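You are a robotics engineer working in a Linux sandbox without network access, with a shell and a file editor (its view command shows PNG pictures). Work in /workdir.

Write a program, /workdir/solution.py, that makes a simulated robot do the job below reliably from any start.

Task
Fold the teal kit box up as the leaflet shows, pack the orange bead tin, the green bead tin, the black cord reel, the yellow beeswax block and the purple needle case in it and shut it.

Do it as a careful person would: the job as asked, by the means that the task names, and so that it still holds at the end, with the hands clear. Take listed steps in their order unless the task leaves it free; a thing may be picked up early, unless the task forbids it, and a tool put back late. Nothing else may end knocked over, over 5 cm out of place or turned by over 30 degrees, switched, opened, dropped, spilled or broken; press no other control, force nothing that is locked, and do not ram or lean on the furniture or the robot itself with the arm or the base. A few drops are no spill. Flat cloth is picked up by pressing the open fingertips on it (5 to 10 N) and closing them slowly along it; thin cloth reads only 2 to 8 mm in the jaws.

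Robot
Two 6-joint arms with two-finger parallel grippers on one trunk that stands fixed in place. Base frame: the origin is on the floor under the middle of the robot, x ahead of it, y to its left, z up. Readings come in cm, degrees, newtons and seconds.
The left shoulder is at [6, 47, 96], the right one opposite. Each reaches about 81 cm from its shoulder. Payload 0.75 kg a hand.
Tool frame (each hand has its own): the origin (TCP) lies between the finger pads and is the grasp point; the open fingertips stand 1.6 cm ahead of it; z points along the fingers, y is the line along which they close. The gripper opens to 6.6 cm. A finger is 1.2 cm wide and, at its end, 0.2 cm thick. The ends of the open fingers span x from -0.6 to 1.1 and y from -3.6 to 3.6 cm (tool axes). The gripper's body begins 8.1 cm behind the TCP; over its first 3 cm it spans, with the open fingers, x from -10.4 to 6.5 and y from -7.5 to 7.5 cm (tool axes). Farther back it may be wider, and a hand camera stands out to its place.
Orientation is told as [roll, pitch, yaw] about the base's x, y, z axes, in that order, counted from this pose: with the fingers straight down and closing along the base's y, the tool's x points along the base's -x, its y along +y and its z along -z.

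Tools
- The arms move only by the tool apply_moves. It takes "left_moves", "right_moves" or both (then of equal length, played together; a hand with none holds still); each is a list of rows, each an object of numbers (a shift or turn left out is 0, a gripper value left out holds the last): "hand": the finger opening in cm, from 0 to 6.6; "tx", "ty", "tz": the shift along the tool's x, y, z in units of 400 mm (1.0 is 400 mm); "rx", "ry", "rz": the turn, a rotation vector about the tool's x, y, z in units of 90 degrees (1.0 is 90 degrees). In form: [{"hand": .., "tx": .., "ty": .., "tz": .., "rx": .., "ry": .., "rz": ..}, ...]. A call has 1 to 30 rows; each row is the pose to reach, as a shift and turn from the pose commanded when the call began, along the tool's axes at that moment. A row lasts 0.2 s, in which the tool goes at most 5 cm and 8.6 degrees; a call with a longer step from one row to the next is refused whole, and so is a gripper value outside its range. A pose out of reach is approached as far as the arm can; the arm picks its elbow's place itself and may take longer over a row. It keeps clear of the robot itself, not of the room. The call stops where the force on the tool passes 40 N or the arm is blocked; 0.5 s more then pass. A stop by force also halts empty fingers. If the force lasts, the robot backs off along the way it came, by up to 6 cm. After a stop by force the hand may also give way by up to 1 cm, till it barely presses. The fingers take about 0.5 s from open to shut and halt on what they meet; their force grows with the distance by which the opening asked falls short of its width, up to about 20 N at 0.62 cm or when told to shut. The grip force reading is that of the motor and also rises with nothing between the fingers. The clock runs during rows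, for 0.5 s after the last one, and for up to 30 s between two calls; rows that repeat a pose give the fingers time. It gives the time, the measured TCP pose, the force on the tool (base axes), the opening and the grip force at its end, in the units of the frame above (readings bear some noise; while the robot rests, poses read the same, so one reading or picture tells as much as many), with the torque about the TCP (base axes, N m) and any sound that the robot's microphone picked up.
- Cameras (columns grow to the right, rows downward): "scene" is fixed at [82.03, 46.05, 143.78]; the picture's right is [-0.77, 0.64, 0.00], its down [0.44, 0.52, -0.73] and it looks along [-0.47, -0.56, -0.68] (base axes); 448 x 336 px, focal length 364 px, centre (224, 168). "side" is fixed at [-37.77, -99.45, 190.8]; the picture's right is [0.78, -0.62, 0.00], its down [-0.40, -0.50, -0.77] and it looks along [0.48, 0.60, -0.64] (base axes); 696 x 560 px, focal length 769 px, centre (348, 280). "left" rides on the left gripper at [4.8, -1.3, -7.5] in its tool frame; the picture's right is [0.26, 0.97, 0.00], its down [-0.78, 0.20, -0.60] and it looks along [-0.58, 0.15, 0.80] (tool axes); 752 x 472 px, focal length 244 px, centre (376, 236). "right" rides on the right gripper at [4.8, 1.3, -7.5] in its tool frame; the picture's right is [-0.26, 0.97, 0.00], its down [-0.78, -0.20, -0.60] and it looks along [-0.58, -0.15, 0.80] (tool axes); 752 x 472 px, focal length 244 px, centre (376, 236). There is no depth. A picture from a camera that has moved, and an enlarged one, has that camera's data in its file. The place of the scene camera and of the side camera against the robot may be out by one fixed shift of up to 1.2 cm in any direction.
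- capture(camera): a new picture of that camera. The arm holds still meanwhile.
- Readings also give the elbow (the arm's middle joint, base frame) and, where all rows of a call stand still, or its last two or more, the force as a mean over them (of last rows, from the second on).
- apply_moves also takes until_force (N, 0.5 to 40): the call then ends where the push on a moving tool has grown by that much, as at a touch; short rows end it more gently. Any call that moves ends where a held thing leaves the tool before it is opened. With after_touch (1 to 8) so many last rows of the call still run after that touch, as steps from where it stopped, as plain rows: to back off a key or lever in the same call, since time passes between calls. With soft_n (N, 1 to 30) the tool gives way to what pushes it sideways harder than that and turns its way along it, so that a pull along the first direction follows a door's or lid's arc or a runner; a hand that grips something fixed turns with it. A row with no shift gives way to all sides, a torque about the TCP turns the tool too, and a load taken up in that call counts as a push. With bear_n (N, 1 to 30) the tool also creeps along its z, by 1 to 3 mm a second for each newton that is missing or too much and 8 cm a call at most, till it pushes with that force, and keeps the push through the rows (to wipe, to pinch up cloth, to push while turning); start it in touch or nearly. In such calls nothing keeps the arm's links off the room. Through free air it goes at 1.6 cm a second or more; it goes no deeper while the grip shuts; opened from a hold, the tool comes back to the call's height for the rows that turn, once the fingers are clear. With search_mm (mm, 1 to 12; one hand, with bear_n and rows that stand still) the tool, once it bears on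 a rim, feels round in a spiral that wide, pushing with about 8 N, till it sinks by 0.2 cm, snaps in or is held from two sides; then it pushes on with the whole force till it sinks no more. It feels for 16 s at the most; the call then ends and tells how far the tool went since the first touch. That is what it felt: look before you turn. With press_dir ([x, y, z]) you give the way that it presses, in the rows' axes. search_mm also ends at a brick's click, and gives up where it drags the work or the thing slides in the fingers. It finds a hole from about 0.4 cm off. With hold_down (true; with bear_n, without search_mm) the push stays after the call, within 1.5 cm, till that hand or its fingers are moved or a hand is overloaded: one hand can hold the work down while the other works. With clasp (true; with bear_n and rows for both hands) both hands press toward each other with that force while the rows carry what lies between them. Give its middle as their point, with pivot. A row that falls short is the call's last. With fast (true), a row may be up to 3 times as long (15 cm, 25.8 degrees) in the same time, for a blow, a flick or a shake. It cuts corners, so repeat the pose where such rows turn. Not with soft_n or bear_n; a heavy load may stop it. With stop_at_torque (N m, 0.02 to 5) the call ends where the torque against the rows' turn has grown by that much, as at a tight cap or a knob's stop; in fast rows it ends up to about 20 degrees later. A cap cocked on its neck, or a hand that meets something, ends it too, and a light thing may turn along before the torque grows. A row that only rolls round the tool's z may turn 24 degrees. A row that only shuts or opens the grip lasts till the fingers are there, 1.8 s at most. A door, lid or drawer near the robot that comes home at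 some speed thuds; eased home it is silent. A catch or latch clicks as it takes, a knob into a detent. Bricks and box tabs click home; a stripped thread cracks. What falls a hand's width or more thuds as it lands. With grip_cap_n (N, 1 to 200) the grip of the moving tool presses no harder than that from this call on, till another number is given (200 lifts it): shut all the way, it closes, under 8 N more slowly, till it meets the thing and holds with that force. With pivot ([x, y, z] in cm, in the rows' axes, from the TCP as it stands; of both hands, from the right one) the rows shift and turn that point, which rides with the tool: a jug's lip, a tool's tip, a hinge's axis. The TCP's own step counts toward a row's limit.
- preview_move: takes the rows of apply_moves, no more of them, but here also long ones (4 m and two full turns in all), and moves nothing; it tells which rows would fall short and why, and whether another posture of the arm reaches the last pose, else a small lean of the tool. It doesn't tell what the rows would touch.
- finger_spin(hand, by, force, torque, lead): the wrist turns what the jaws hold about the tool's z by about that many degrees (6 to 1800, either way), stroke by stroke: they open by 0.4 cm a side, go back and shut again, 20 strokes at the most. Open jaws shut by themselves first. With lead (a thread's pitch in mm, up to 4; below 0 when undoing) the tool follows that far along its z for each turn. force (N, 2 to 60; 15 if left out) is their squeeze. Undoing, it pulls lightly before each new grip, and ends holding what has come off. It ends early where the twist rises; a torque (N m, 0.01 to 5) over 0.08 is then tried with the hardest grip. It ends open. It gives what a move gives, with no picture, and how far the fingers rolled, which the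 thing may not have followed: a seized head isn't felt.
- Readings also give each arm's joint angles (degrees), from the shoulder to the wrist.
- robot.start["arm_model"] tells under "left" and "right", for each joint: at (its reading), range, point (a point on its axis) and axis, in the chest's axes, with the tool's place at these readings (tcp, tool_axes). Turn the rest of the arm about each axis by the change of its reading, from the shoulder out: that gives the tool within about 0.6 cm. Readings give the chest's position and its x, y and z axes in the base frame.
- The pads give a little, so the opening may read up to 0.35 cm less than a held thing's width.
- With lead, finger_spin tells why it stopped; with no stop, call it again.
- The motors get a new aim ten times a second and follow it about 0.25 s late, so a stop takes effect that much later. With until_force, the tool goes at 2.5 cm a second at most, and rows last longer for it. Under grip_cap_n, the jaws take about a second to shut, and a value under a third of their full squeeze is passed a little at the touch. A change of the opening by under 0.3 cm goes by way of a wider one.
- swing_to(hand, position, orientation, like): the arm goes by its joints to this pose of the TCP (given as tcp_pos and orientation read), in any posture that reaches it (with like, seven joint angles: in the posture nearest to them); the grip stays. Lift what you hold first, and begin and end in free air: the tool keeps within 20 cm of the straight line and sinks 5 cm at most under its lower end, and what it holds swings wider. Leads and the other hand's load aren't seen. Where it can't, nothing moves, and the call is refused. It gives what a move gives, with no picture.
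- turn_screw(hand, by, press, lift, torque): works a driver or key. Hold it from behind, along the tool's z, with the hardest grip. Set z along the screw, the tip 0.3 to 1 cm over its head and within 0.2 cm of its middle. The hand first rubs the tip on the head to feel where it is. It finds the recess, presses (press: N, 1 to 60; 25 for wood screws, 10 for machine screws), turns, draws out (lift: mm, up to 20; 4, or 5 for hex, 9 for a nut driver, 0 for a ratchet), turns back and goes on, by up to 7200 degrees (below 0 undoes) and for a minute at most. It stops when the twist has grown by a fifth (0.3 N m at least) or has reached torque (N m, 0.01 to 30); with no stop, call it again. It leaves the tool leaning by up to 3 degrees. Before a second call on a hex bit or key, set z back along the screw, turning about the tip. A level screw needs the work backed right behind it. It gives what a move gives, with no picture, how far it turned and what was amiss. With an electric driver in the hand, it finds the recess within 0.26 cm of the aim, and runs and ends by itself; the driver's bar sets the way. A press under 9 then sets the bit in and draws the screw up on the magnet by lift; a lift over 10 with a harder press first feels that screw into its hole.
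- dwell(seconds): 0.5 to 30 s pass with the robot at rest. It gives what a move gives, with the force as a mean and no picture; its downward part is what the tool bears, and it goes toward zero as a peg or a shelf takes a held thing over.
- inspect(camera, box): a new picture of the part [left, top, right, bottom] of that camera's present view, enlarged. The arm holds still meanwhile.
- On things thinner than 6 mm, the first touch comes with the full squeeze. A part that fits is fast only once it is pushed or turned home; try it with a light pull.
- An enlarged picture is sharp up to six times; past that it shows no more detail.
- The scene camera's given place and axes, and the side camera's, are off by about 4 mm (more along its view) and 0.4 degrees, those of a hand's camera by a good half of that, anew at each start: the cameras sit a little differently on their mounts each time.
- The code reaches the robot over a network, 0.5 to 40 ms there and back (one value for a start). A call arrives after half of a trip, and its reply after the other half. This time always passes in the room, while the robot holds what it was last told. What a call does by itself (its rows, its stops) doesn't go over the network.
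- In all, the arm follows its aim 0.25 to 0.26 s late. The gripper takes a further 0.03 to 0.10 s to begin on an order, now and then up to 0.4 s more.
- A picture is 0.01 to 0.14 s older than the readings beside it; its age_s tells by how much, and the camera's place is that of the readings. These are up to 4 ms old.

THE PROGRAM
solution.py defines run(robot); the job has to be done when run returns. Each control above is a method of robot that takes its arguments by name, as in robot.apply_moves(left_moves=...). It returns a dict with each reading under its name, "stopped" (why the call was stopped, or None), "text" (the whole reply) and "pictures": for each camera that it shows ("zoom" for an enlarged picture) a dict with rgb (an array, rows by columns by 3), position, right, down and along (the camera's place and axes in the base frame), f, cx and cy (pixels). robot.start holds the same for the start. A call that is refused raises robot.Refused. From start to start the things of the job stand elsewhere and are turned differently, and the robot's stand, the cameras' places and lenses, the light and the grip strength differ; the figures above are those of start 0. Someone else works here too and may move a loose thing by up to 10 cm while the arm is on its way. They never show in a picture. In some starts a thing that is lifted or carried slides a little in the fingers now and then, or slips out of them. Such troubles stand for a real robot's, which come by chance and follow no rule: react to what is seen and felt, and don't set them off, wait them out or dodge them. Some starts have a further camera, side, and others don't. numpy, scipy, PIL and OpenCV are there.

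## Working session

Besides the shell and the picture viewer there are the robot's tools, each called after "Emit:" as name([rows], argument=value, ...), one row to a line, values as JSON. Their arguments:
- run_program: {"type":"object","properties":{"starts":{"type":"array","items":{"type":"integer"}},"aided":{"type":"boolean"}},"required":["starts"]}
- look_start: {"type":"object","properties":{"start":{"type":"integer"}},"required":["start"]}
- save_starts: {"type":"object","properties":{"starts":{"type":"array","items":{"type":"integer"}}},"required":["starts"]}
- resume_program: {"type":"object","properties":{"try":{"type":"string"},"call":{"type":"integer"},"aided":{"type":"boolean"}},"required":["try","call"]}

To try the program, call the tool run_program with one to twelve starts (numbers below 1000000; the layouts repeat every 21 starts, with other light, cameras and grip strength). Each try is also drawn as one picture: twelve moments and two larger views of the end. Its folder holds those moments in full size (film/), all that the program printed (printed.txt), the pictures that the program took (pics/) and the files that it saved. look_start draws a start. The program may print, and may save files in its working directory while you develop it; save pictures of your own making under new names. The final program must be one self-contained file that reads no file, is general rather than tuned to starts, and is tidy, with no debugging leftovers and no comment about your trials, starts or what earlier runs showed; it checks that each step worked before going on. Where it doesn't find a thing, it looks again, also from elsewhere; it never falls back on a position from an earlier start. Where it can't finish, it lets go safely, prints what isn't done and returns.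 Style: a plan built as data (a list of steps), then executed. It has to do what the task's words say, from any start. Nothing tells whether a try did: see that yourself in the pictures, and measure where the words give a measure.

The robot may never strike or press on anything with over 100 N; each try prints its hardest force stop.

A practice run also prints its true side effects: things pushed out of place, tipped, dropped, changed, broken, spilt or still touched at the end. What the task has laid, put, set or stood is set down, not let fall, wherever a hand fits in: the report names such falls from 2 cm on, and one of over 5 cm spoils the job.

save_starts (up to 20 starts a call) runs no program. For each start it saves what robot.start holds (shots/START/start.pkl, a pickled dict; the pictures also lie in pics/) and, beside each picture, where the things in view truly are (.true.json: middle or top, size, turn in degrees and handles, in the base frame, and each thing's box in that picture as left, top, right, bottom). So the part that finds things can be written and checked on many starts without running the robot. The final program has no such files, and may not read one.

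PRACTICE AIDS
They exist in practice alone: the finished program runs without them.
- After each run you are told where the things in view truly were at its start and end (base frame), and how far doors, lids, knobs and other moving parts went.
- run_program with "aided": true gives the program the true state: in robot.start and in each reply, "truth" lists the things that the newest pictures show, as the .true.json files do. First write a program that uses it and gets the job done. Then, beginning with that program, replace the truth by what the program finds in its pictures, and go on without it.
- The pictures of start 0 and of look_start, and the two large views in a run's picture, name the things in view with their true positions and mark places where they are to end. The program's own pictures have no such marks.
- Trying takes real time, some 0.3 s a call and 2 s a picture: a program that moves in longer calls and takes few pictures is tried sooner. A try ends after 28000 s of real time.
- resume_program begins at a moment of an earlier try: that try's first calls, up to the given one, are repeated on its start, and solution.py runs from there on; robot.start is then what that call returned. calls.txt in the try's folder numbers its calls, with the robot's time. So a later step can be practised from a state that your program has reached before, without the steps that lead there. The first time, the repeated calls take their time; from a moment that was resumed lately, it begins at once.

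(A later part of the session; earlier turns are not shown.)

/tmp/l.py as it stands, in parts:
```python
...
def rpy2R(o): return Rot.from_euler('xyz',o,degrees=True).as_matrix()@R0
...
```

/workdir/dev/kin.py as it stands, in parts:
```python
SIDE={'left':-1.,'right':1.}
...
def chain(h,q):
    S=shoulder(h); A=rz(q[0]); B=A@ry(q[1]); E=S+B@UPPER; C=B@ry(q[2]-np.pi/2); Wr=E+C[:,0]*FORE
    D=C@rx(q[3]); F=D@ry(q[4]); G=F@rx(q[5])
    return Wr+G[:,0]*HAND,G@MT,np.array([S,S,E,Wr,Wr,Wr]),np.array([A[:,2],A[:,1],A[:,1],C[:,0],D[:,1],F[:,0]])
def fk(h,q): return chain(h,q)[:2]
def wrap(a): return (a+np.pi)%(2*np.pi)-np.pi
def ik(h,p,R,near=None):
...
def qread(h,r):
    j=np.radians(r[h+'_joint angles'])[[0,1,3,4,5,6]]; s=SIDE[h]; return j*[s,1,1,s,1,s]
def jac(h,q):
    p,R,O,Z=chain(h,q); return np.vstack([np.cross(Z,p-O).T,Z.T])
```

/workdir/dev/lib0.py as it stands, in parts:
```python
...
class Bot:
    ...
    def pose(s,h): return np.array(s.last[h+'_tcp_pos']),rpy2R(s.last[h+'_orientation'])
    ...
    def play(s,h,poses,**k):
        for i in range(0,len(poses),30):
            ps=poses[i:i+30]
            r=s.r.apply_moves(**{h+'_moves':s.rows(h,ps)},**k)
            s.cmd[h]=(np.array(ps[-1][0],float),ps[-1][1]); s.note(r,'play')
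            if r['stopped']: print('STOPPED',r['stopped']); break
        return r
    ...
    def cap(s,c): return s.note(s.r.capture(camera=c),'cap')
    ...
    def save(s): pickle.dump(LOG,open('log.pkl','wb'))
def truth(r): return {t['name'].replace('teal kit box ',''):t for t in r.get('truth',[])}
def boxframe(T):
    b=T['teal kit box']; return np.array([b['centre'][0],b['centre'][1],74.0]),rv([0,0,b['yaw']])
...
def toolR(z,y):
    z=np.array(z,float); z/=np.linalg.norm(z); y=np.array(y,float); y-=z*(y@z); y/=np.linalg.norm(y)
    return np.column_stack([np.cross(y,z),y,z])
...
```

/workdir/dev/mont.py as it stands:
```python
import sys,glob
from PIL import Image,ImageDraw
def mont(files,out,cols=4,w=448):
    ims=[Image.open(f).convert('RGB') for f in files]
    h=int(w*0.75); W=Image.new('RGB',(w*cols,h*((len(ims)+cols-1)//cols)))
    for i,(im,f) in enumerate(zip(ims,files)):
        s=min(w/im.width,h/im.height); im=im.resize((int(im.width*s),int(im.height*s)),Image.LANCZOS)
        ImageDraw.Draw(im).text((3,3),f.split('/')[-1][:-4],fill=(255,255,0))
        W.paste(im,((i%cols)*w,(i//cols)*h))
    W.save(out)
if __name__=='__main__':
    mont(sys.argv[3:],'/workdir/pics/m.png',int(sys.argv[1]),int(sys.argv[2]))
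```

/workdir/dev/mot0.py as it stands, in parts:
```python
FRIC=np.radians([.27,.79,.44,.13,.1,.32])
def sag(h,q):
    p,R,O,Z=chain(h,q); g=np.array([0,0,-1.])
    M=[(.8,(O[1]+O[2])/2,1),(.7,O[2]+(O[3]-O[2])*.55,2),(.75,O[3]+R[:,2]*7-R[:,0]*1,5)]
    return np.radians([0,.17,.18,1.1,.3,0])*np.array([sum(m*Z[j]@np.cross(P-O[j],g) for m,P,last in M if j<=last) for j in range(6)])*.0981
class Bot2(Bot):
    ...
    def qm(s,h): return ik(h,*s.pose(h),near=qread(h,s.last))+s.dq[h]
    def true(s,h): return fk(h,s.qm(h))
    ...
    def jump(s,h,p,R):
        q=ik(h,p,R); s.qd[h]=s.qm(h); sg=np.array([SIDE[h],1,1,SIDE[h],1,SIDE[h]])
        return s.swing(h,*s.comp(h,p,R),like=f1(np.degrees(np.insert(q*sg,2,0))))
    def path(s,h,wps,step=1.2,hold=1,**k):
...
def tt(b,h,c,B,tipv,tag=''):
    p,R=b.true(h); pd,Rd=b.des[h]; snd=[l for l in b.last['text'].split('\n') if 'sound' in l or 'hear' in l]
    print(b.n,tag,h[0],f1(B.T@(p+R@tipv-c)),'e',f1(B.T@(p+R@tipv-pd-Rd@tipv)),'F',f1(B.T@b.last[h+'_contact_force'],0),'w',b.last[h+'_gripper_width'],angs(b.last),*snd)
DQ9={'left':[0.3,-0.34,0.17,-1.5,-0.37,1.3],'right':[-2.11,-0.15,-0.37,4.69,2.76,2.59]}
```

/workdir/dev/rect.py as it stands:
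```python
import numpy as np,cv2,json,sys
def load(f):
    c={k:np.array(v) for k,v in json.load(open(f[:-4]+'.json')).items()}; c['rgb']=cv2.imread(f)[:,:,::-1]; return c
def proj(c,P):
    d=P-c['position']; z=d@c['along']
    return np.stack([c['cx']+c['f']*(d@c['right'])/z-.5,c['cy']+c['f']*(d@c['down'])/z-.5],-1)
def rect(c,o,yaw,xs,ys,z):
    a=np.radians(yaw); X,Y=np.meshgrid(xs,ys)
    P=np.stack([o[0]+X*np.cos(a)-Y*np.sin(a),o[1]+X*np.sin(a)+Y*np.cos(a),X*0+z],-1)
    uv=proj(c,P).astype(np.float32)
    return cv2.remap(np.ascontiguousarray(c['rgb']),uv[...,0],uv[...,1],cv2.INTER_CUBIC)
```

Emit:
run_program(starts=[9], aided=true)

```text
start 9: the program ran to its end; ended at 135 s after 114 calls; force stops 0; side effects: kit box is still touched; picture: runs/011_start9/film.png
truly, at the start (base frame, cm): teal kit box middle [37.9, 7.4, 74.1], turned -82.0 degrees; orange bead tin middle [39.0, -19.6, 75.0], turned 92.0 degrees; teal kit box inside top [38.1, 7.4, 74.3], turned -82.0 degrees; green bead tin middle [28.4, -14.0, 75.0], turned 93.0 degrees; black cord reel middle [47.0, -20.6, 75.1], turned -157.0 degrees; yellow beeswax block middle [52.5, -11.2, 74.9], turned -32.0 degrees; purple needle case middle [38.1, -11.8, 74.8], turned -72.0 degrees; teal kit box front wall middle [29.4, 6.2, 74.1], turned to -0.0 degrees (shut 90.0, open 0.0); teal kit box wall top middle [27.0, 5.8, 74.1], turned to -0.0 degrees (shut 90.0, open 0.0); teal kit box right side middle [39.4, -3.4, 74.1], turned to 0.0 degrees (shut 90.0, open 0.0); teal kit box inner wall middle [24.5, 5.5, 74.1], turned to 0.0 degrees (shut 90.0, open 0.0); teal kit box right front ear middle [30.7, -4.5, 74.1], turned to -0.0 degrees (shut 90.0, open 0.0); teal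 kit box back wall middle [46.4, 8.5, 74.1], turned to -0.0 degrees (shut 90.0, open 0.0); teal kit box left side middle [36.4, 18.1, 74.1], turned to 0.0 degrees (shut 90.0, open 0.0); teal kit box left front ear middle [27.7, 16.8, 74.1], turned to -0.0 degrees (shut 90.0, open 0.0); teal kit box right back ear middle [47.8, -2.2, 74.1], turned to 0.0 degrees (shut 90.0, open 0.0)
truly, at the end (base frame, cm): teal kit box middle [39.1, 7.9, 74.1], turned -88.0 degrees; orange bead tin middle [39.0, -19.6, 75.0], turned 92.0 degrees; teal kit box inside top [39.3, 7.9, 74.3], turned -88.0 degrees; green bead tin middle [28.4, -14.0, 75.0], turned 93.0 degrees; black cord reel middle [47.0, -20.6, 75.1], turned -157.0 degrees; yellow beeswax block middle [52.5, -11.2, 74.9], turned -32.0 degrees; purple needle case middle [38.1, -11.8, 74.8], turned -72.0 degrees; teal kit box left side middle [38.7, 18.7, 74.1], turned to -0.0 degrees (shut 90.0, open 0.0); teal kit box right side middle [39.6, -2.9, 74.2], turned to 0.2 degrees (shut 90.0, open 0.0); teal kit box front wall middle [30.5, 7.5, 74.2], turned to 0.0 degrees (shut 90.0, open 0.0); teal kit box back wall middle [47.7, 8.2, 74.1], turned to 0.0 degrees (shut 90.0, open 0.0); teal kit box left front ear middle [29.9, 18.3, 74.2], turned to 0.0 degrees (shut 90.0, open 0.0); teal kit box left back ear middle [47.2, 19.0, 74.2], turned to 0.1 degrees (shut 90.0, open 0.0); teal kit box right back ear middle [48.1, -2.5, 74.2], turned to 0.1 degrees (shut 90.0, open 0.0); teal kit box right front ear middle [30.8, -3.3, 74.2], turned to 0.0 degrees (shut 90.0, open 0.0); teal kit box wall top middle [28.1, 7.4, 74.2], turned to -0.0 degrees (shut 90.0, open 0.0)
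truly, parts that move: teal kit box front wall turns from 90 (shut) to 0 (open) degrees: -0 at the start, -0 to -0 on the way, 0 at the end; teal kit box wall top turns from 90 (shut) to 0 (open) degrees: -0 at the start, -0 to -0 on the way, -0 at the end; teal kit box right side turns from 90 (shut) to 0 (open) degrees: 0 at the start, 0 to 0.2 on the way, 0.2 at the end; teal kit box inner wall turns from 90 (shut) to 0 (open) degrees: 0 at the start, 0 to 0 on the way, -0 at the end; teal kit box right front ear turns from 90 (shut) to 0 (open) degrees: -0 at the start, -0 to -0 on the way, 0 at the end; teal kit box back wall turns from 90 (shut) to 0 (open) degrees: -0 at the start, -0 to -0 on the way, 0 at the end; teal kit box left side turns from 90 (shut) to 0 (open) degrees: 0 at the start, 0 to 12.2 on the way, -0 at the end; teal kit box left front ear turns from 90 (shut) to 0 (open) degrees: -0 at the start, -0 to -0 on the way, 0 at the end
6 0.5 (-13.37 0.12 F-5 4 a0.0)(-12.90 0.15 F-8 5 a0.0)(-12.89 0.39 F-2 -5 a3.0)(-12.50 1.06 F-1 -4 a1.3)(-12.46 1.41 F-1 -4 a1.3)
6 0.9 (-13.42 0.13 F-1 6 a1.3)(-12.87 0.13 F-12 8 a1.3)(-12.81 0.20 F-4 -7 a2.3)(-12.77 0.69 F-3 -7 a8.8)(-12.71 1.09 F0 -6 a0.9)
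6 1.3 (-13.42 0.12 F-2 4 a-0.0)(-12.83 0.14 F-14 10 a-0.0)(-12.82 0.19 F-7 -5 a1.1)(-12.78 0.54 F-6 -8 a5.6)(-11.96 1.47 F-0 -4 a-0.0)
15 0.5 (-13.55 0.19 F-3 9 a-0.0)(-13.09 0.19 F-9 13 a-0.0)(-12.86 0.42 F-2 -5 a1.1)(-12.47 1.02 F-1 -6 a1.1)(-12.44 1.47 F-0 -4 a1.1)
15 0.9 (-13.60 0.16 F-5 10 a1.1)(-12.89 0.17 F-11 8 a1.0)(-12.85 0.19 F-4 -6 a1.2)(-12.78 0.65 F-4 -8 a7.3)(-12.71 1.06 F-2 -8 a12.2)
15 1.3 (-13.51 0.19 F-3 8 a-0.0)(-12.79 0.15 F-14 9 a-0.0)(-12.78 0.19 F-7 -6 a0.6)(-12.58 0.78 F-1 -6 a0.8)(-11.60 1.52 F1 -5 a0.8)
25 0.5 (-13.53 0.22 F-6 13 a0.8)(-13.16 0.21 F-12 14 a0.8)(-12.89 0.31 F-4 -5 a0.7)(-12.44 1.10 F-0 -5 a0.7)(-12.31 1.59 F2 -5 a0.7)
25 0.9 (-13.51 0.21 F-6 13 a0.7)(-12.89 0.23 F-12 10 a0.7)(-12.87 0.27 F-5 -6 a1.2)(-12.11 1.05 F-1 -4 a1.2)(-12.01 1.48 F-2 -5 a1.2)
25 1.3 (-13.50 0.21 F-7 13 a0.8)(-12.74 0.22 F-14 13 a0.6)(-12.70 0.27 F-5 -4 a1.2)(-11.97 1.01 F-1 -4 a0.8)(-11.61 1.47 F-1 -4 a0.8)
40 0.5 (-13.41 0.27 F-7 14 a0.6)(-13.08 0.28 F-11 13 a0.6)(-12.76 0.56 F-2 -5 a0.4)(-12.43 1.20 F1 -6 a0.2)(-12.43 1.56 F1 -4 a0.2)
40 0.9 (-13.45 0.25 F-8 14 a-0.0)(-12.84 0.30 F-10 10 a-0.0)(-12.80 0.49 F-3 -6 a0.4)(-12.78 0.94 F-0 -8 a6.1)(-12.13 1.41 F2 -5 a0.2)
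40 1.3 (-13.37 0.28 F-5 10 a-0.0)(-12.77 0.31 F-12 9 a-0.0)(-12.77 0.29 F-7 -5 a0.0)(-12.73 0.76 F-4 -7 a4.0)(-12.14 1.35 F0 -5 a-0.0)
55 0.5 (-13.46 0.32 F-6 10 a-0.0)(-13.02 0.33 F-10 12 a-0.0)(-12.88 0.53 F-1 -7 a2.0)(-12.56 0.95 F1 -7 a1.0)(-12.57 1.33 F2 -5 a1.0)
55 0.9 (-13.39 0.33 F-5 12 a-0.0)(-12.91 0.31 F-12 12 a0.0)(-12.87 0.36 F-5 -6 a-0.0)(-12.87 0.81 F-3 -7 a5.2)(-12.12 1.36 F2 -7 a0.6)
55 1.3 (-13.39 0.32 F-6 13 a-0.0)(-12.87 0.29 F-15 16 a-0.0)(-12.81 0.36 F-7 -4 a-0.0)(-12.80 0.80 F-4 -8 a5.5)(-11.71 1.31 F2 -6 a0.2)
```

```bash
cd /workdir; python3 dev/mont.py 3 500 $(ls runs/011_start9/pics/*zoom.png)
```

```text
(no output)
```

View /workdir/pics/m.png

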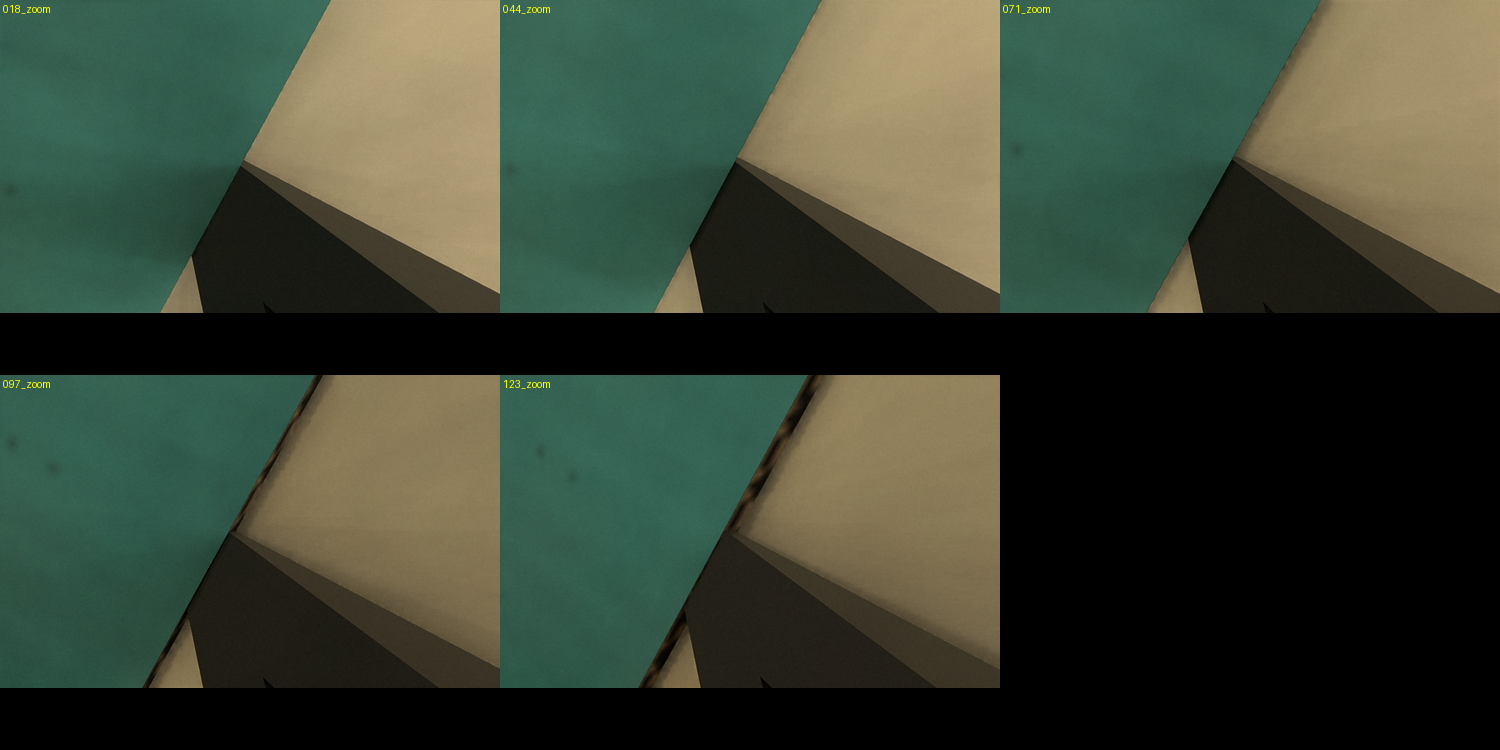

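```bash
cd /workdir; cat > dev/fit5.py <<'EOF'
for f in('lib0','kin','mot0'): exec(open(f'/workdir/dev/{f}.py').read())
np.set_printoptions(precision=2,suppress=True,linewidth=180)
rows=[]
for run in ('011_start9','010_start9','009_start9','008_start9'):
  L=pickle.load(open(f'/workdir/runs/{run}/log.pkl','rb'))
  for h in SIDE:
    last=None
    for n,tag,r,cmd in L:
        if tag!='play' or (last is not None and np.allclose(last,cmd[h][0])): continue
        last=cmd[h][0]
        qr=qread(h,r); qc=ik(h,*cmd[h],near=qr); qm=ik(h,r[h+'_tcp_pos'],rpy2R(r[h+'_orientation']),near=qr)
        tau=jac(h,qm).T@np.r_[np.array(r[h+'_contact_force'])/100,r[h+'_wrist_torque']]
        tau=np.vstack([jac(h,qm)[:3]/100,jac(h,qm)[3:]]).T@np.r_[r[h+'_contact_force'],r[h+'_wrist_torque']]
        rows.append(np.r_[wrap(qm-qc)-sag(h,qm),tau,h=='left'])
A=np.array(rows)
for j in range(6):
    m=A[:,12]>0
    w=np.polyfit(A[m,j],A[m,6+j],1); w2=np.polyfit(A[m,6+j],A[m,j],1)
    print(j,w,1/w2[0],np.corrcoef(A[m,j],A[m,6+j])[0,1],'e range',np.degrees([A[m,j].min(),A[m,j].max()]),'tau',A[m,6+j].min(),A[m,6+j].max())
EOF
python3 dev/fit5.py
```

```text
0 [61.89  0.15] 88.80495802052216 0.8348075833268954 e range [-0.5   2.34] tau -0.6048999999999999 3.269510000000001
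1 [120.04   0.27] 148.05003855750206 0.9004653524178248 e range [-1.19  1.43] tau -3.4499742915559772 3.985310561213433
2 [205.91  -0.01] 249.3004423942757 0.9088230518393102 e range [-0.58  1.16] tau -2.209036505816058 5.686250754723018
3 [27.36  0.12] 124.15532549272677 0.4694087058461109 e range [-0.88  1.25] tau -0.6624219019174103 1.0807474506210553
4 [125.36   0.  ] 324.8814259977237 0.6211701067058812 e range [-0.89  0.89] tau -2.2600091186928 3.647515699277918
5 [ 6.86 -0.01] 13.00799318004758 0.7260889402635878 e range [-1.13  1.01] tau -0.22771834412420325 0.1498328604087385
```

```bash
cd /workdir; cat >> dev/mot0.py <<'EOF'
KJ=np.array([80,160,240,60,200,10.])
def fpath(s,h,wps,tipv,hold=0,**k):
    ps=[]
    for w in wps:
        p,R,F=w[:3]; g=w[3] if len(w)>3 else None
        q=ik(h,np.array(p)-R@tipv,R,s.qd[h]); s.dir[h]=np.clip(s.dir[h]+wrap(q-s.qd[h])/np.radians(.15),-1,1); s.qd[h]=q; s.des[h]=fk(h,q)
        _,_,O,Z=chain(h,q); tau=np.array([Z[j]@np.cross(p-O[j],F) for j in range(6)])/100
        ps.append((*fk(h,q-s.dq[h]+FRIC*s.dir[h]-sag(h,q)+tau/KJ),g))
    r=s.play(h,ps+[ps[-1]]*hold,**k)
    if r['stopped']: s.cmd[h]=s.pose(h); s.qd[h]=s.qm(h); s.des[h]=s.true(h); s.dir[h]*=0
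    return r
Bot2.fpath=fpath
EOF
cat > dev/e5.py <<'EOF'
def run(robot):
    b=Bot2(robot,DQ9); T=truth(robot.start); c,B=boxframe(T)
    W=lambda *q: c+B@np.array(q,float)
    Rr=B@toolR([-.45,0,-1],[0,1,0]); tr_=np.array([0,0,1.6])
    Rl=B@toolR([.1,0,-1],[-1,0,0]); tl=np.array([0,3.3,1.7])
    L=lambda *q:(W(*q)-Rl@tl,Rl); Rt=lambda *q:(W(*q)-Rr@tr_,Rr)
    b.jump('left',*L(-15,0,10))
    b.jump('right',*Rt(4,0,8))
    b.path('right',[Rt(4,0,2)]);b.path('right',[Rt(4,0,.6)]); b.fpath('right',[(W(4,0,.55),Rr,B@[0,0,-f]) for f in (5,10,15)],tr_,hold=1); tt(b,'right',c,B,tr_)
    def st():
        p,R=b.true('left'); t=B.T@(p+R@tl-c); F=B.T@b.last['left_contact_force']
        return '(%.2f %.2f %.2f F%.0f %.0f a%.1f)'%(t[0],t[1],t[2],F[0],F[2],truth(b.last)['left side']['now'])
    for tilt in (8,20):
      for N in (2,4,7,11):
        c,B=boxframe(truth(b.last)); Rl=B@toolR([np.tan(np.radians(tilt)),0,-1],[-1,0,0]); z0=.05+.32*np.sin(np.radians(tilt))
        arc=lambda a,fz=0:(W(-8.65-4.25*np.cos(np.radians(a)),0,z0+4.3*np.sin(np.radians(a))),Rl,B@[N*np.cos(np.radians(a)),0,-N*np.sin(np.radians(a))+fz])
        b.path('left',[L(-13.4,0,2)]); b.path('left',[L(-13.3,0,z0+.1)])
        b.fpath('left',[arc(0,-1)],tl,hold=1); s=st()
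        b.fpath('left',[arc(4,.5),arc(8,1)],tl); s+=st()
        b.fpath('left',[arc(12,1),arc(16,1.5)],tl); s+=st()
        print(tilt,N,s)
        b.path('left',[L(-13.8,0,1.6),L(-13,0,3),L(-12,0,2),L(-12,0,.3),L(-12,0,2)])
    b.save()
EOF
cat dev/lib0.py dev/kin.py dev/mot0.py dev/e5.py > solution.py
```

```text
(no output)
```

Emit:
run_program(starts=[9], aided=true)

```text
start 9: the program ran to its end; ended at 71 s after 53 calls; force stops 0; side effects: kit box is still touched; picture: runs/012_start9/film.png
truly, at the start (base frame, cm): teal kit box middle [37.9, 7.4, 74.1], turned -82.0 degrees; orange bead tin middle [39.0, -19.6, 75.0], turned 92.0 degrees; teal kit box inside top [38.1, 7.4, 74.3], turned -82.0 degrees; green bead tin middle [28.4, -14.0, 75.0], turned 93.0 degrees; black cord reel middle [47.0, -20.6, 75.1], turned -157.0 degrees; yellow beeswax block middle [52.5, -11.2, 74.9], turned -32.0 degrees; purple needle case middle [38.1, -11.8, 74.8], turned -72.0 degrees; teal kit box front wall middle [29.4, 6.2, 74.1], turned to -0.0 degrees (shut 90.0, open 0.0); teal kit box wall top middle [27.0, 5.8, 74.1], turned to -0.0 degrees (shut 90.0, open 0.0); teal kit box right side middle [39.4, -3.4, 74.1], turned to 0.0 degrees (shut 90.0, open 0.0); teal kit box inner wall middle [24.5, 5.5, 74.1], turned to 0.0 degrees (shut 90.0, open 0.0); teal kit box right front ear middle [30.7, -4.5, 74.1], turned to -0.0 degrees (shut 90.0, open 0.0); teal kit box back wall middle [46.4, 8.5, 74.1], turned to -0.0 degrees (shut 90.0, open 0.0); teal kit box left side middle [36.4, 18.1, 74.1], turned to 0.0 degrees (shut 90.0, open 0.0); teal kit box left front ear middle [27.7, 16.8, 74.1], turned to -0.0 degrees (shut 90.0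, open 0.0); teal kit box right back ear middle [47.8, -2.2, 74.1], turned to 0.0 degrees (shut 90.0, open 0.0)
truly, at the end (base frame, cm): teal kit box middle [38.0, 7.6, 74.1], turned -82.0 degrees; orange bead tin middle [39.0, -19.6, 75.0], turned 92.0 degrees; teal kit box inside top [38.2, 7.6, 74.3], turned -82.0 degrees; green bead tin middle [28.4, -14.0, 75.0], turned 93.0 degrees; black cord reel middle [47.0, -20.6, 75.1], turned -157.0 degrees; yellow beeswax block middle [52.5, -11.2, 74.9], turned -32.0 degrees; purple needle case middle [38.1, -11.8, 74.8], turned -72.0 degrees; teal kit box left side middle [36.6, 18.3, 74.2], turned to 0.4 degrees (shut 90.0, open 0.0); teal kit box right side middle [39.5, -3.2, 74.2], turned to 0.1 degrees (shut 90.0, open 0.0); teal kit box front wall middle [29.5, 6.4, 74.2], turned to 0.0 degrees (shut 90.0, open 0.0); teal kit box left front ear middle [27.9, 17.1, 74.2], turned to -0.0 degrees (shut 90.0, open 0.0); teal kit box left back ear middle [45.0, 19.4, 74.2], turned to 0.1 degrees (shut 90.0, open 0.0); teal kit box back wall middle [46.5, 8.7, 74.1], turned to 0.1 degrees (shut 90.0, open 0.0); teal kit box right front ear middle [30.8, -4.3, 74.2], turned to 0.0 degrees (shut 90.0, open 0.0); teal kit box right back ear middle [47.9, -2.0, 74.2], turned to 0.1 degrees (shut 90.0, open 0.0); teal kit box wall top middle [27.1, 6.1, 74.2], turned to -0.0 degrees (shut 90.0, open 0.0)
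truly, parts that move: teal kit box front wall turns from 90 (shut) to 0 (open) degrees: -0 at the start, -0 to -0 on the way, 0 at the end; teal kit box wall top turns from 90 (shut) to 0 (open) degrees: -0 at the start, -0 to -0 on the way, -0 at the end; teal kit box right side turns from 90 (shut) to 0 (open) degrees: 0 at the start, 0 to 0.1 on the way, 0.1 at the end; teal kit box inner wall turns from 90 (shut) to 0 (open) degrees: 0 at the start, 0 to 0 on the way, -0 at the end; teal kit box right front ear turns from 90 (shut) to 0 (open) degrees: -0 at the start, -0 to -0 on the way, 0 at the end; teal kit box back wall turns from 90 (shut) to 0 (open) degrees: -0 at the start, -0 to 0.1 on the way, 0.1 at the end; teal kit box left side turns from 90 (shut) to 0 (open) degrees: 0 at the start, 0 to 1.3 on the way, 0.4 at the end; teal kit box left front ear turns from 90 (shut) to 0 (open) degrees: -0 at the start, -0 to -0 on the way, -0 at the end
5  r [4.04, -0.09, 0.5] e [0.04, -0.09, -0.05] F [8.0, -5.0, 28.0] w 6.6  | [37.9, 7.4, 74.1] y-82.0 t0
8 2 (-12.91 -0.11 0.04 F-6 3 a0.0)(-12.54 0.10 1.01 F-1 -5 a1.0)(-12.31 0.04 1.60 F0 -6 a1.0)
8 4 (-12.84 -0.14 0.06 F-9 3 a0.0)(-12.07 -0.18 1.21 F-0 -4 a1.3)(-11.97 -0.12 1.72 F-2 -4 a1.3)
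8 7 (-12.84 -0.19 0.12 F-12 3 a0.6)(-11.69 -0.39 1.31 F1 -4 a0.7)(-11.54 -0.26 1.81 F-1 -4 a0.7)
8 11 (-12.83 -0.21 0.20 F-17 2 a1.1)(-10.88 -0.77 1.52 F0 -4 a1.2)(-10.87 -0.75 1.99 F-1 -4 a1.2)
20 2 (-12.86 -0.06 0.09 F-7 6 a1.0)(-12.46 -0.04 1.12 F-1 -5 a1.2)(-12.38 0.02 1.76 F-0 -4 a1.2)
20 4 (-12.88 -0.15 0.12 F-8 2 a0.5)(-12.23 -0.13 1.22 F-1 -4 a0.8)(-12.18 -0.13 1.83 F-1 -5 a0.8)
20 7 (-12.85 -0.30 0.15 F-12 2 a0.2)(-11.71 -0.43 1.36 F-1 -4 a0.8)(-11.66 -0.37 1.87 F-1 -5 a0.8)
20 11 (-12.75 -0.32 0.22 F-15 3 a0.7)(-11.06 -0.69 1.59 F-0 -4 a0.4)(-11.14 -0.72 2.02 F-1 -5 a0.4)
```

```bash
cd /workdir; python3 -c "
import sys;sys.path.insert(0,'dev')
from rect import *
S=3.4
xs=np.arange(-5,105,1/S);ys=np.arange(-50,80,1/S)
ims=[]
for i,cam,z in [(9,'scene',74),(4,'scene',74),(13,'scene',74),(2,'side',74),(8,'scene',74),(1,'side',74),(8,'scene',83.3),(9,'side',83.3)]:
    c=load(f'shots/{i}/pics/000_{cam}.png'); im=rect(c,[0,0],0,xs,ys,z)
    im=np.ascontiguousarray(im.transpose(1,0,2)[::-1,::-1])
    for x in range(0,101,10):
        cv2.putText(im,str(x),(0,int((105-x)*S)+4),0,.35,(255,255,0))
        for y in range(-40,80,10): cv2.circle(im,(int((80-y)*S),int((105-x)*S)),1,(255,0,0),-1)
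    for y in range(-40,80,10): cv2.putText(im,str(y),(int((80-y)*S)-8,10),0,.35,(255,255,0))
    cv2.putText(im,f'{i} {cam} z{z}',(30,30),0,.5,(255,255,255))
    ims.append(im)
cv2.imwrite('pics/m.png',np.vstack([np.hstack(ims[:4]),np.hstack(ims[4:])])[:,:,::-1])
"
```

```text
(no output)
```

View /workdir/pics/m.png

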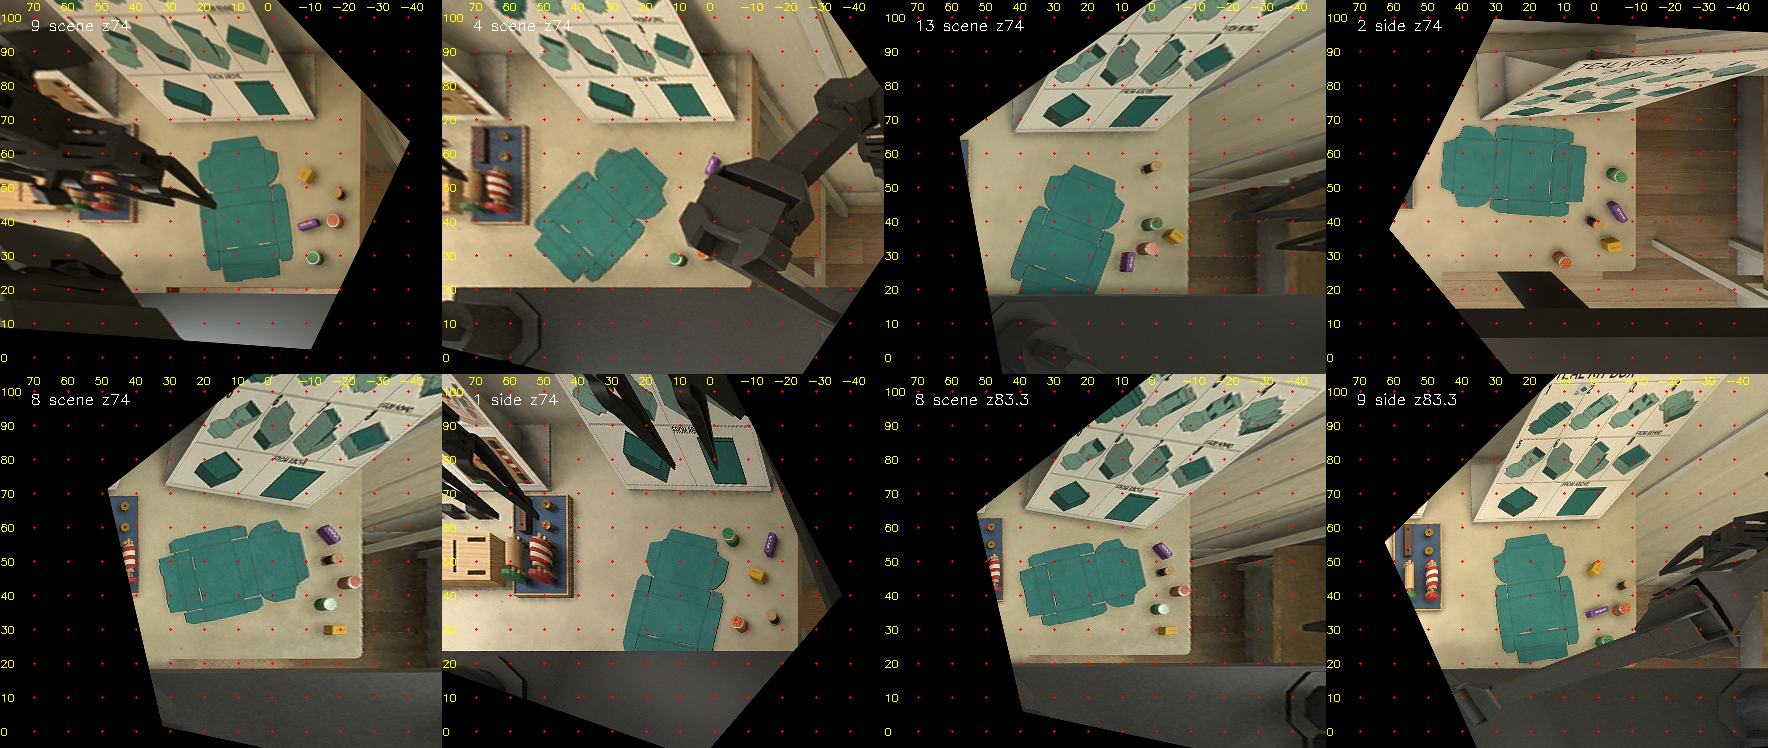

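```bash
cd /workdir; cat > dev/e5.py <<'EOF'
def run(robot):
    b=Bot2(robot,DQ9); T=truth(robot.start); c,B=boxframe(T)
    W=lambda *q: c+B@np.array(q,float)
    Rr=B@toolR([-.45,0,-1],[0,1,0]); tr_=np.array([0,0,1.6])
    Rl=B@toolR([0,-.2,-1],[0,1,0]); tl=np.array([0,3.3,1.7])
    L=lambda *q:(W(*q)-Rl@tl,Rl); Rt=lambda *q:(W(*q)-Rr@tr_,Rr)
    b.jump('left',*L(-10.6,12,10))
    b.jump('right',*Rt(4,0,8))
    b.path('right',[Rt(4,0,2)]);b.path('right',[Rt(4,0,.6)]); b.fpath('right',[(W(4,0,.55),Rr,B@[0,0,-f]) for f in (4,8)],tr_,hold=1); tt(b,'right',c,B,tr_)
    def st():
        p,R=b.true('left'); t=B.T@(p+R@tl-c); F=B.T@b.last['left_contact_force']; T=truth(b.last)
        return '(%.2f %.2f %.2f F%.0f %.0f a%.1f s%.1f)'%(t[0],t[1],t[2],F[1],F[2],T['left back ear']['now'],T['left side']['now'])
    b.cap('left')
    for pre in (.7,1.2):
        c,B=boxframe(truth(b.last))
        arc=lambda a:L(-10.6,6.15+(5.05-pre)*np.cos(np.radians(a)),.1+(5.05-pre)*np.sin(np.radians(a)))
        b.path('left',[L(-10.6,11.6,2)]); b.path('left',[L(-10.6,11.55,0)]); print(pre,st())
        for a in (0,5,10,15,22,30,40,50,60):
            b.path('left',[arc(a)],hold=0); print(a,st())
            if a>20 and truth(b.last)['left back ear']['now']<5: break
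        b.cap('left')
        b.path('left',[L(-10.6,12,5)]); print(st())
        if truth(b.last)['left back ear']['now']>10: break
    b.save()
EOF
cat dev/lib0.py dev/kin.py dev/mot0.py dev/e5.py > solution.py
```

```text
(no output)
```

Emit:
run_program(starts=[9], aided=true)

```text
start 9: the program ran to its end; ended at 28 s after 28 calls; force stops 0; side effects: kit box is still touched; picture: runs/013_start9/film.png
truly, at the start (base frame, cm): teal kit box middle [37.9, 7.4, 74.1], turned -82.0 degrees; orange bead tin middle [39.0, -19.6, 75.0], turned 92.0 degrees; teal kit box inside top [38.1, 7.4, 74.3], turned -82.0 degrees; green bead tin middle [28.4, -14.0, 75.0], turned 93.0 degrees; black cord reel middle [47.0, -20.6, 75.1], turned -157.0 degrees; yellow beeswax block middle [52.5, -11.2, 74.9], turned -32.0 degrees; purple needle case middle [38.1, -11.8, 74.8], turned -72.0 degrees; teal kit box front wall middle [29.4, 6.2, 74.1], turned to -0.0 degrees (shut 90.0, open 0.0); teal kit box wall top middle [27.0, 5.8, 74.1], turned to -0.0 degrees (shut 90.0, open 0.0); teal kit box right side middle [39.4, -3.4, 74.1], turned to 0.0 degrees (shut 90.0, open 0.0); teal kit box inner wall middle [24.5, 5.5, 74.1], turned to 0.0 degrees (shut 90.0, open 0.0); teal kit box right front ear middle [30.7, -4.5, 74.1], turned to -0.0 degrees (shut 90.0, open 0.0); teal kit box back wall middle [46.4, 8.5, 74.1], turned to -0.0 degrees (shut 90.0, open 0.0); teal kit box left side middle [36.4, 18.1, 74.1], turned to 0.0 degrees (shut 90.0, open 0.0); teal kit box left front ear middle [27.7, 16.8, 74.1], turned to -0.0 degrees (shut 90.0, open 0.0); teal kit box right back ear middle [47.8, -2.2, 74.1], turned to 0.0 degrees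 (shut 90.0, open 0.0)
truly, at the end (base frame, cm): teal kit box middle [37.8, 7.6, 74.1], turned -81.0 degrees; orange bead tin middle [39.0, -19.6, 75.0], turned 92.0 degrees; teal kit box inside top [38.0, 7.7, 74.3], turned -81.0 degrees; green bead tin middle [28.4, -14.0, 75.0], turned 93.0 degrees; black cord reel middle [47.0, -20.6, 75.1], turned -157.0 degrees; yellow beeswax block middle [52.5, -11.2, 74.9], turned -32.0 degrees; purple needle case middle [38.1, -11.8, 74.8], turned -72.0 degrees; teal kit box right side middle [39.5, -3.1, 74.1], turned to 0.1 degrees (shut 90.0, open 0.0); teal kit box left back ear middle [44.6, 19.6, 74.5], turned to 7.7 degrees (shut 90.0, open 0.0); teal kit box front wall middle [29.4, 6.3, 74.1], turned to 0.0 degrees (shut 90.0, open 0.0); teal kit box back wall middle [46.3, 9.0, 74.1], turned to 0.0 degrees (shut 90.0, open 0.0); teal kit box left lid wing middle [53.0, 19.9, 74.2], turned to -0.0 degrees (shut 90.0, open 0.0); teal kit box right front ear middle [30.8, -4.4, 74.2], turned to 0.0 degrees (shut 90.0, open 0.0); teal kit box right back ear middle [47.9, -1.7, 74.2], turned to 0.0 degrees (shut 90.0, open 0.0); teal kit box left side middle [36.2, 18.3, 74.1], turned to 0.0 degrees (shut 90.0, open 0.0); teal kit box wall top middle [26.9, 5.9, 74.2], turned to -0.0 degrees (shut 90.0, open 0.0)
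truly, parts that move: teal kit box front wall turns from 90 (shut) to 0 (open) degrees: -0 at the start, -0 to -0 on the way, 0 at the end; teal kit box wall top turns from 90 (shut) to 0 (open) degrees: -0 at the start, -0 to -0 on the way, -0 at the end; teal kit box right side turns from 90 (shut) to 0 (open) degrees: 0 at the start, 0 to 0.1 on the way, 0.1 at the end; teal kit box inner wall turns from 90 (shut) to 0 (open) degrees: 0 at the start, 0 to 0 on the way, -0 at the end; teal kit box right front ear turns from 90 (shut) to 0 (open) degrees: -0 at the start, -0 to -0 on the way, 0 at the end; teal kit box back wall turns from 90 (shut) to 0 (open) degrees: -0 at the start, -0 to -0 on the way, 0 at the end; teal kit box left side turns from 90 (shut) to 0 (open) degrees: 0 at the start, 0 to 0 on the way, 0 at the end; teal kit box left front ear turns from 90 (shut) to 0 (open) degrees: -0 at the start, -0 to -0 on the way, -0 at the end
5  r [4.08, -0.07, 0.5] e [0.08, -0.07, -0.05] F [8.0, -5.0, 18.0] w 6.6  | [38.0, 7.5, 74.1] y-82.0 t0
0.7 (-10.75 11.74 0.10 F2 6 a0.0 s0.0)
0 (-10.82 11.12 0.29 F10 -4 a2.1 s0.0)
5 (-10.82 11.07 0.76 F11 -4 a7.2 s0.0)
10 (-10.86 11.03 1.00 F10 -4 a10.5 s0.0)
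15 (-10.68 10.56 1.31 F7 -3 a0.0 s0.0)
22 (-10.66 10.27 1.71 F7 -4 a0.0 s0.0)
(-10.56 12.04 5.14 F-1 -4 a0.0 s0.0)
1.2 (-10.60 11.50 0.11 F3 5 a0.0 s0.0)
0 (-10.88 10.92 0.42 F12 -4 a3.6 s0.0)
5 (-10.94 10.82 0.71 F11 -4 a6.8 s0.0)
10 (-10.97 10.77 1.06 F10 -4 a10.8 s0.0)
15 (-10.95 10.70 1.36 F10 -4 a14.4 s0.0)
22 (-10.95 10.57 1.85 F10 -5 a20.0 s0.0)
30 (-10.96 10.30 2.40 F10 -2 a26.9 s0.0)
40 (-10.48 9.08 2.60 F7 -4 a7.7 s-0.0)
50 (-10.53 8.71 3.06 F7 -5 a7.7 s-0.0)
60 (-10.50 8.18 3.50 F8 -4 a7.7 s-0.0)
(-10.64 12.08 4.96 F-3 1 a7.7 s0.0)
```

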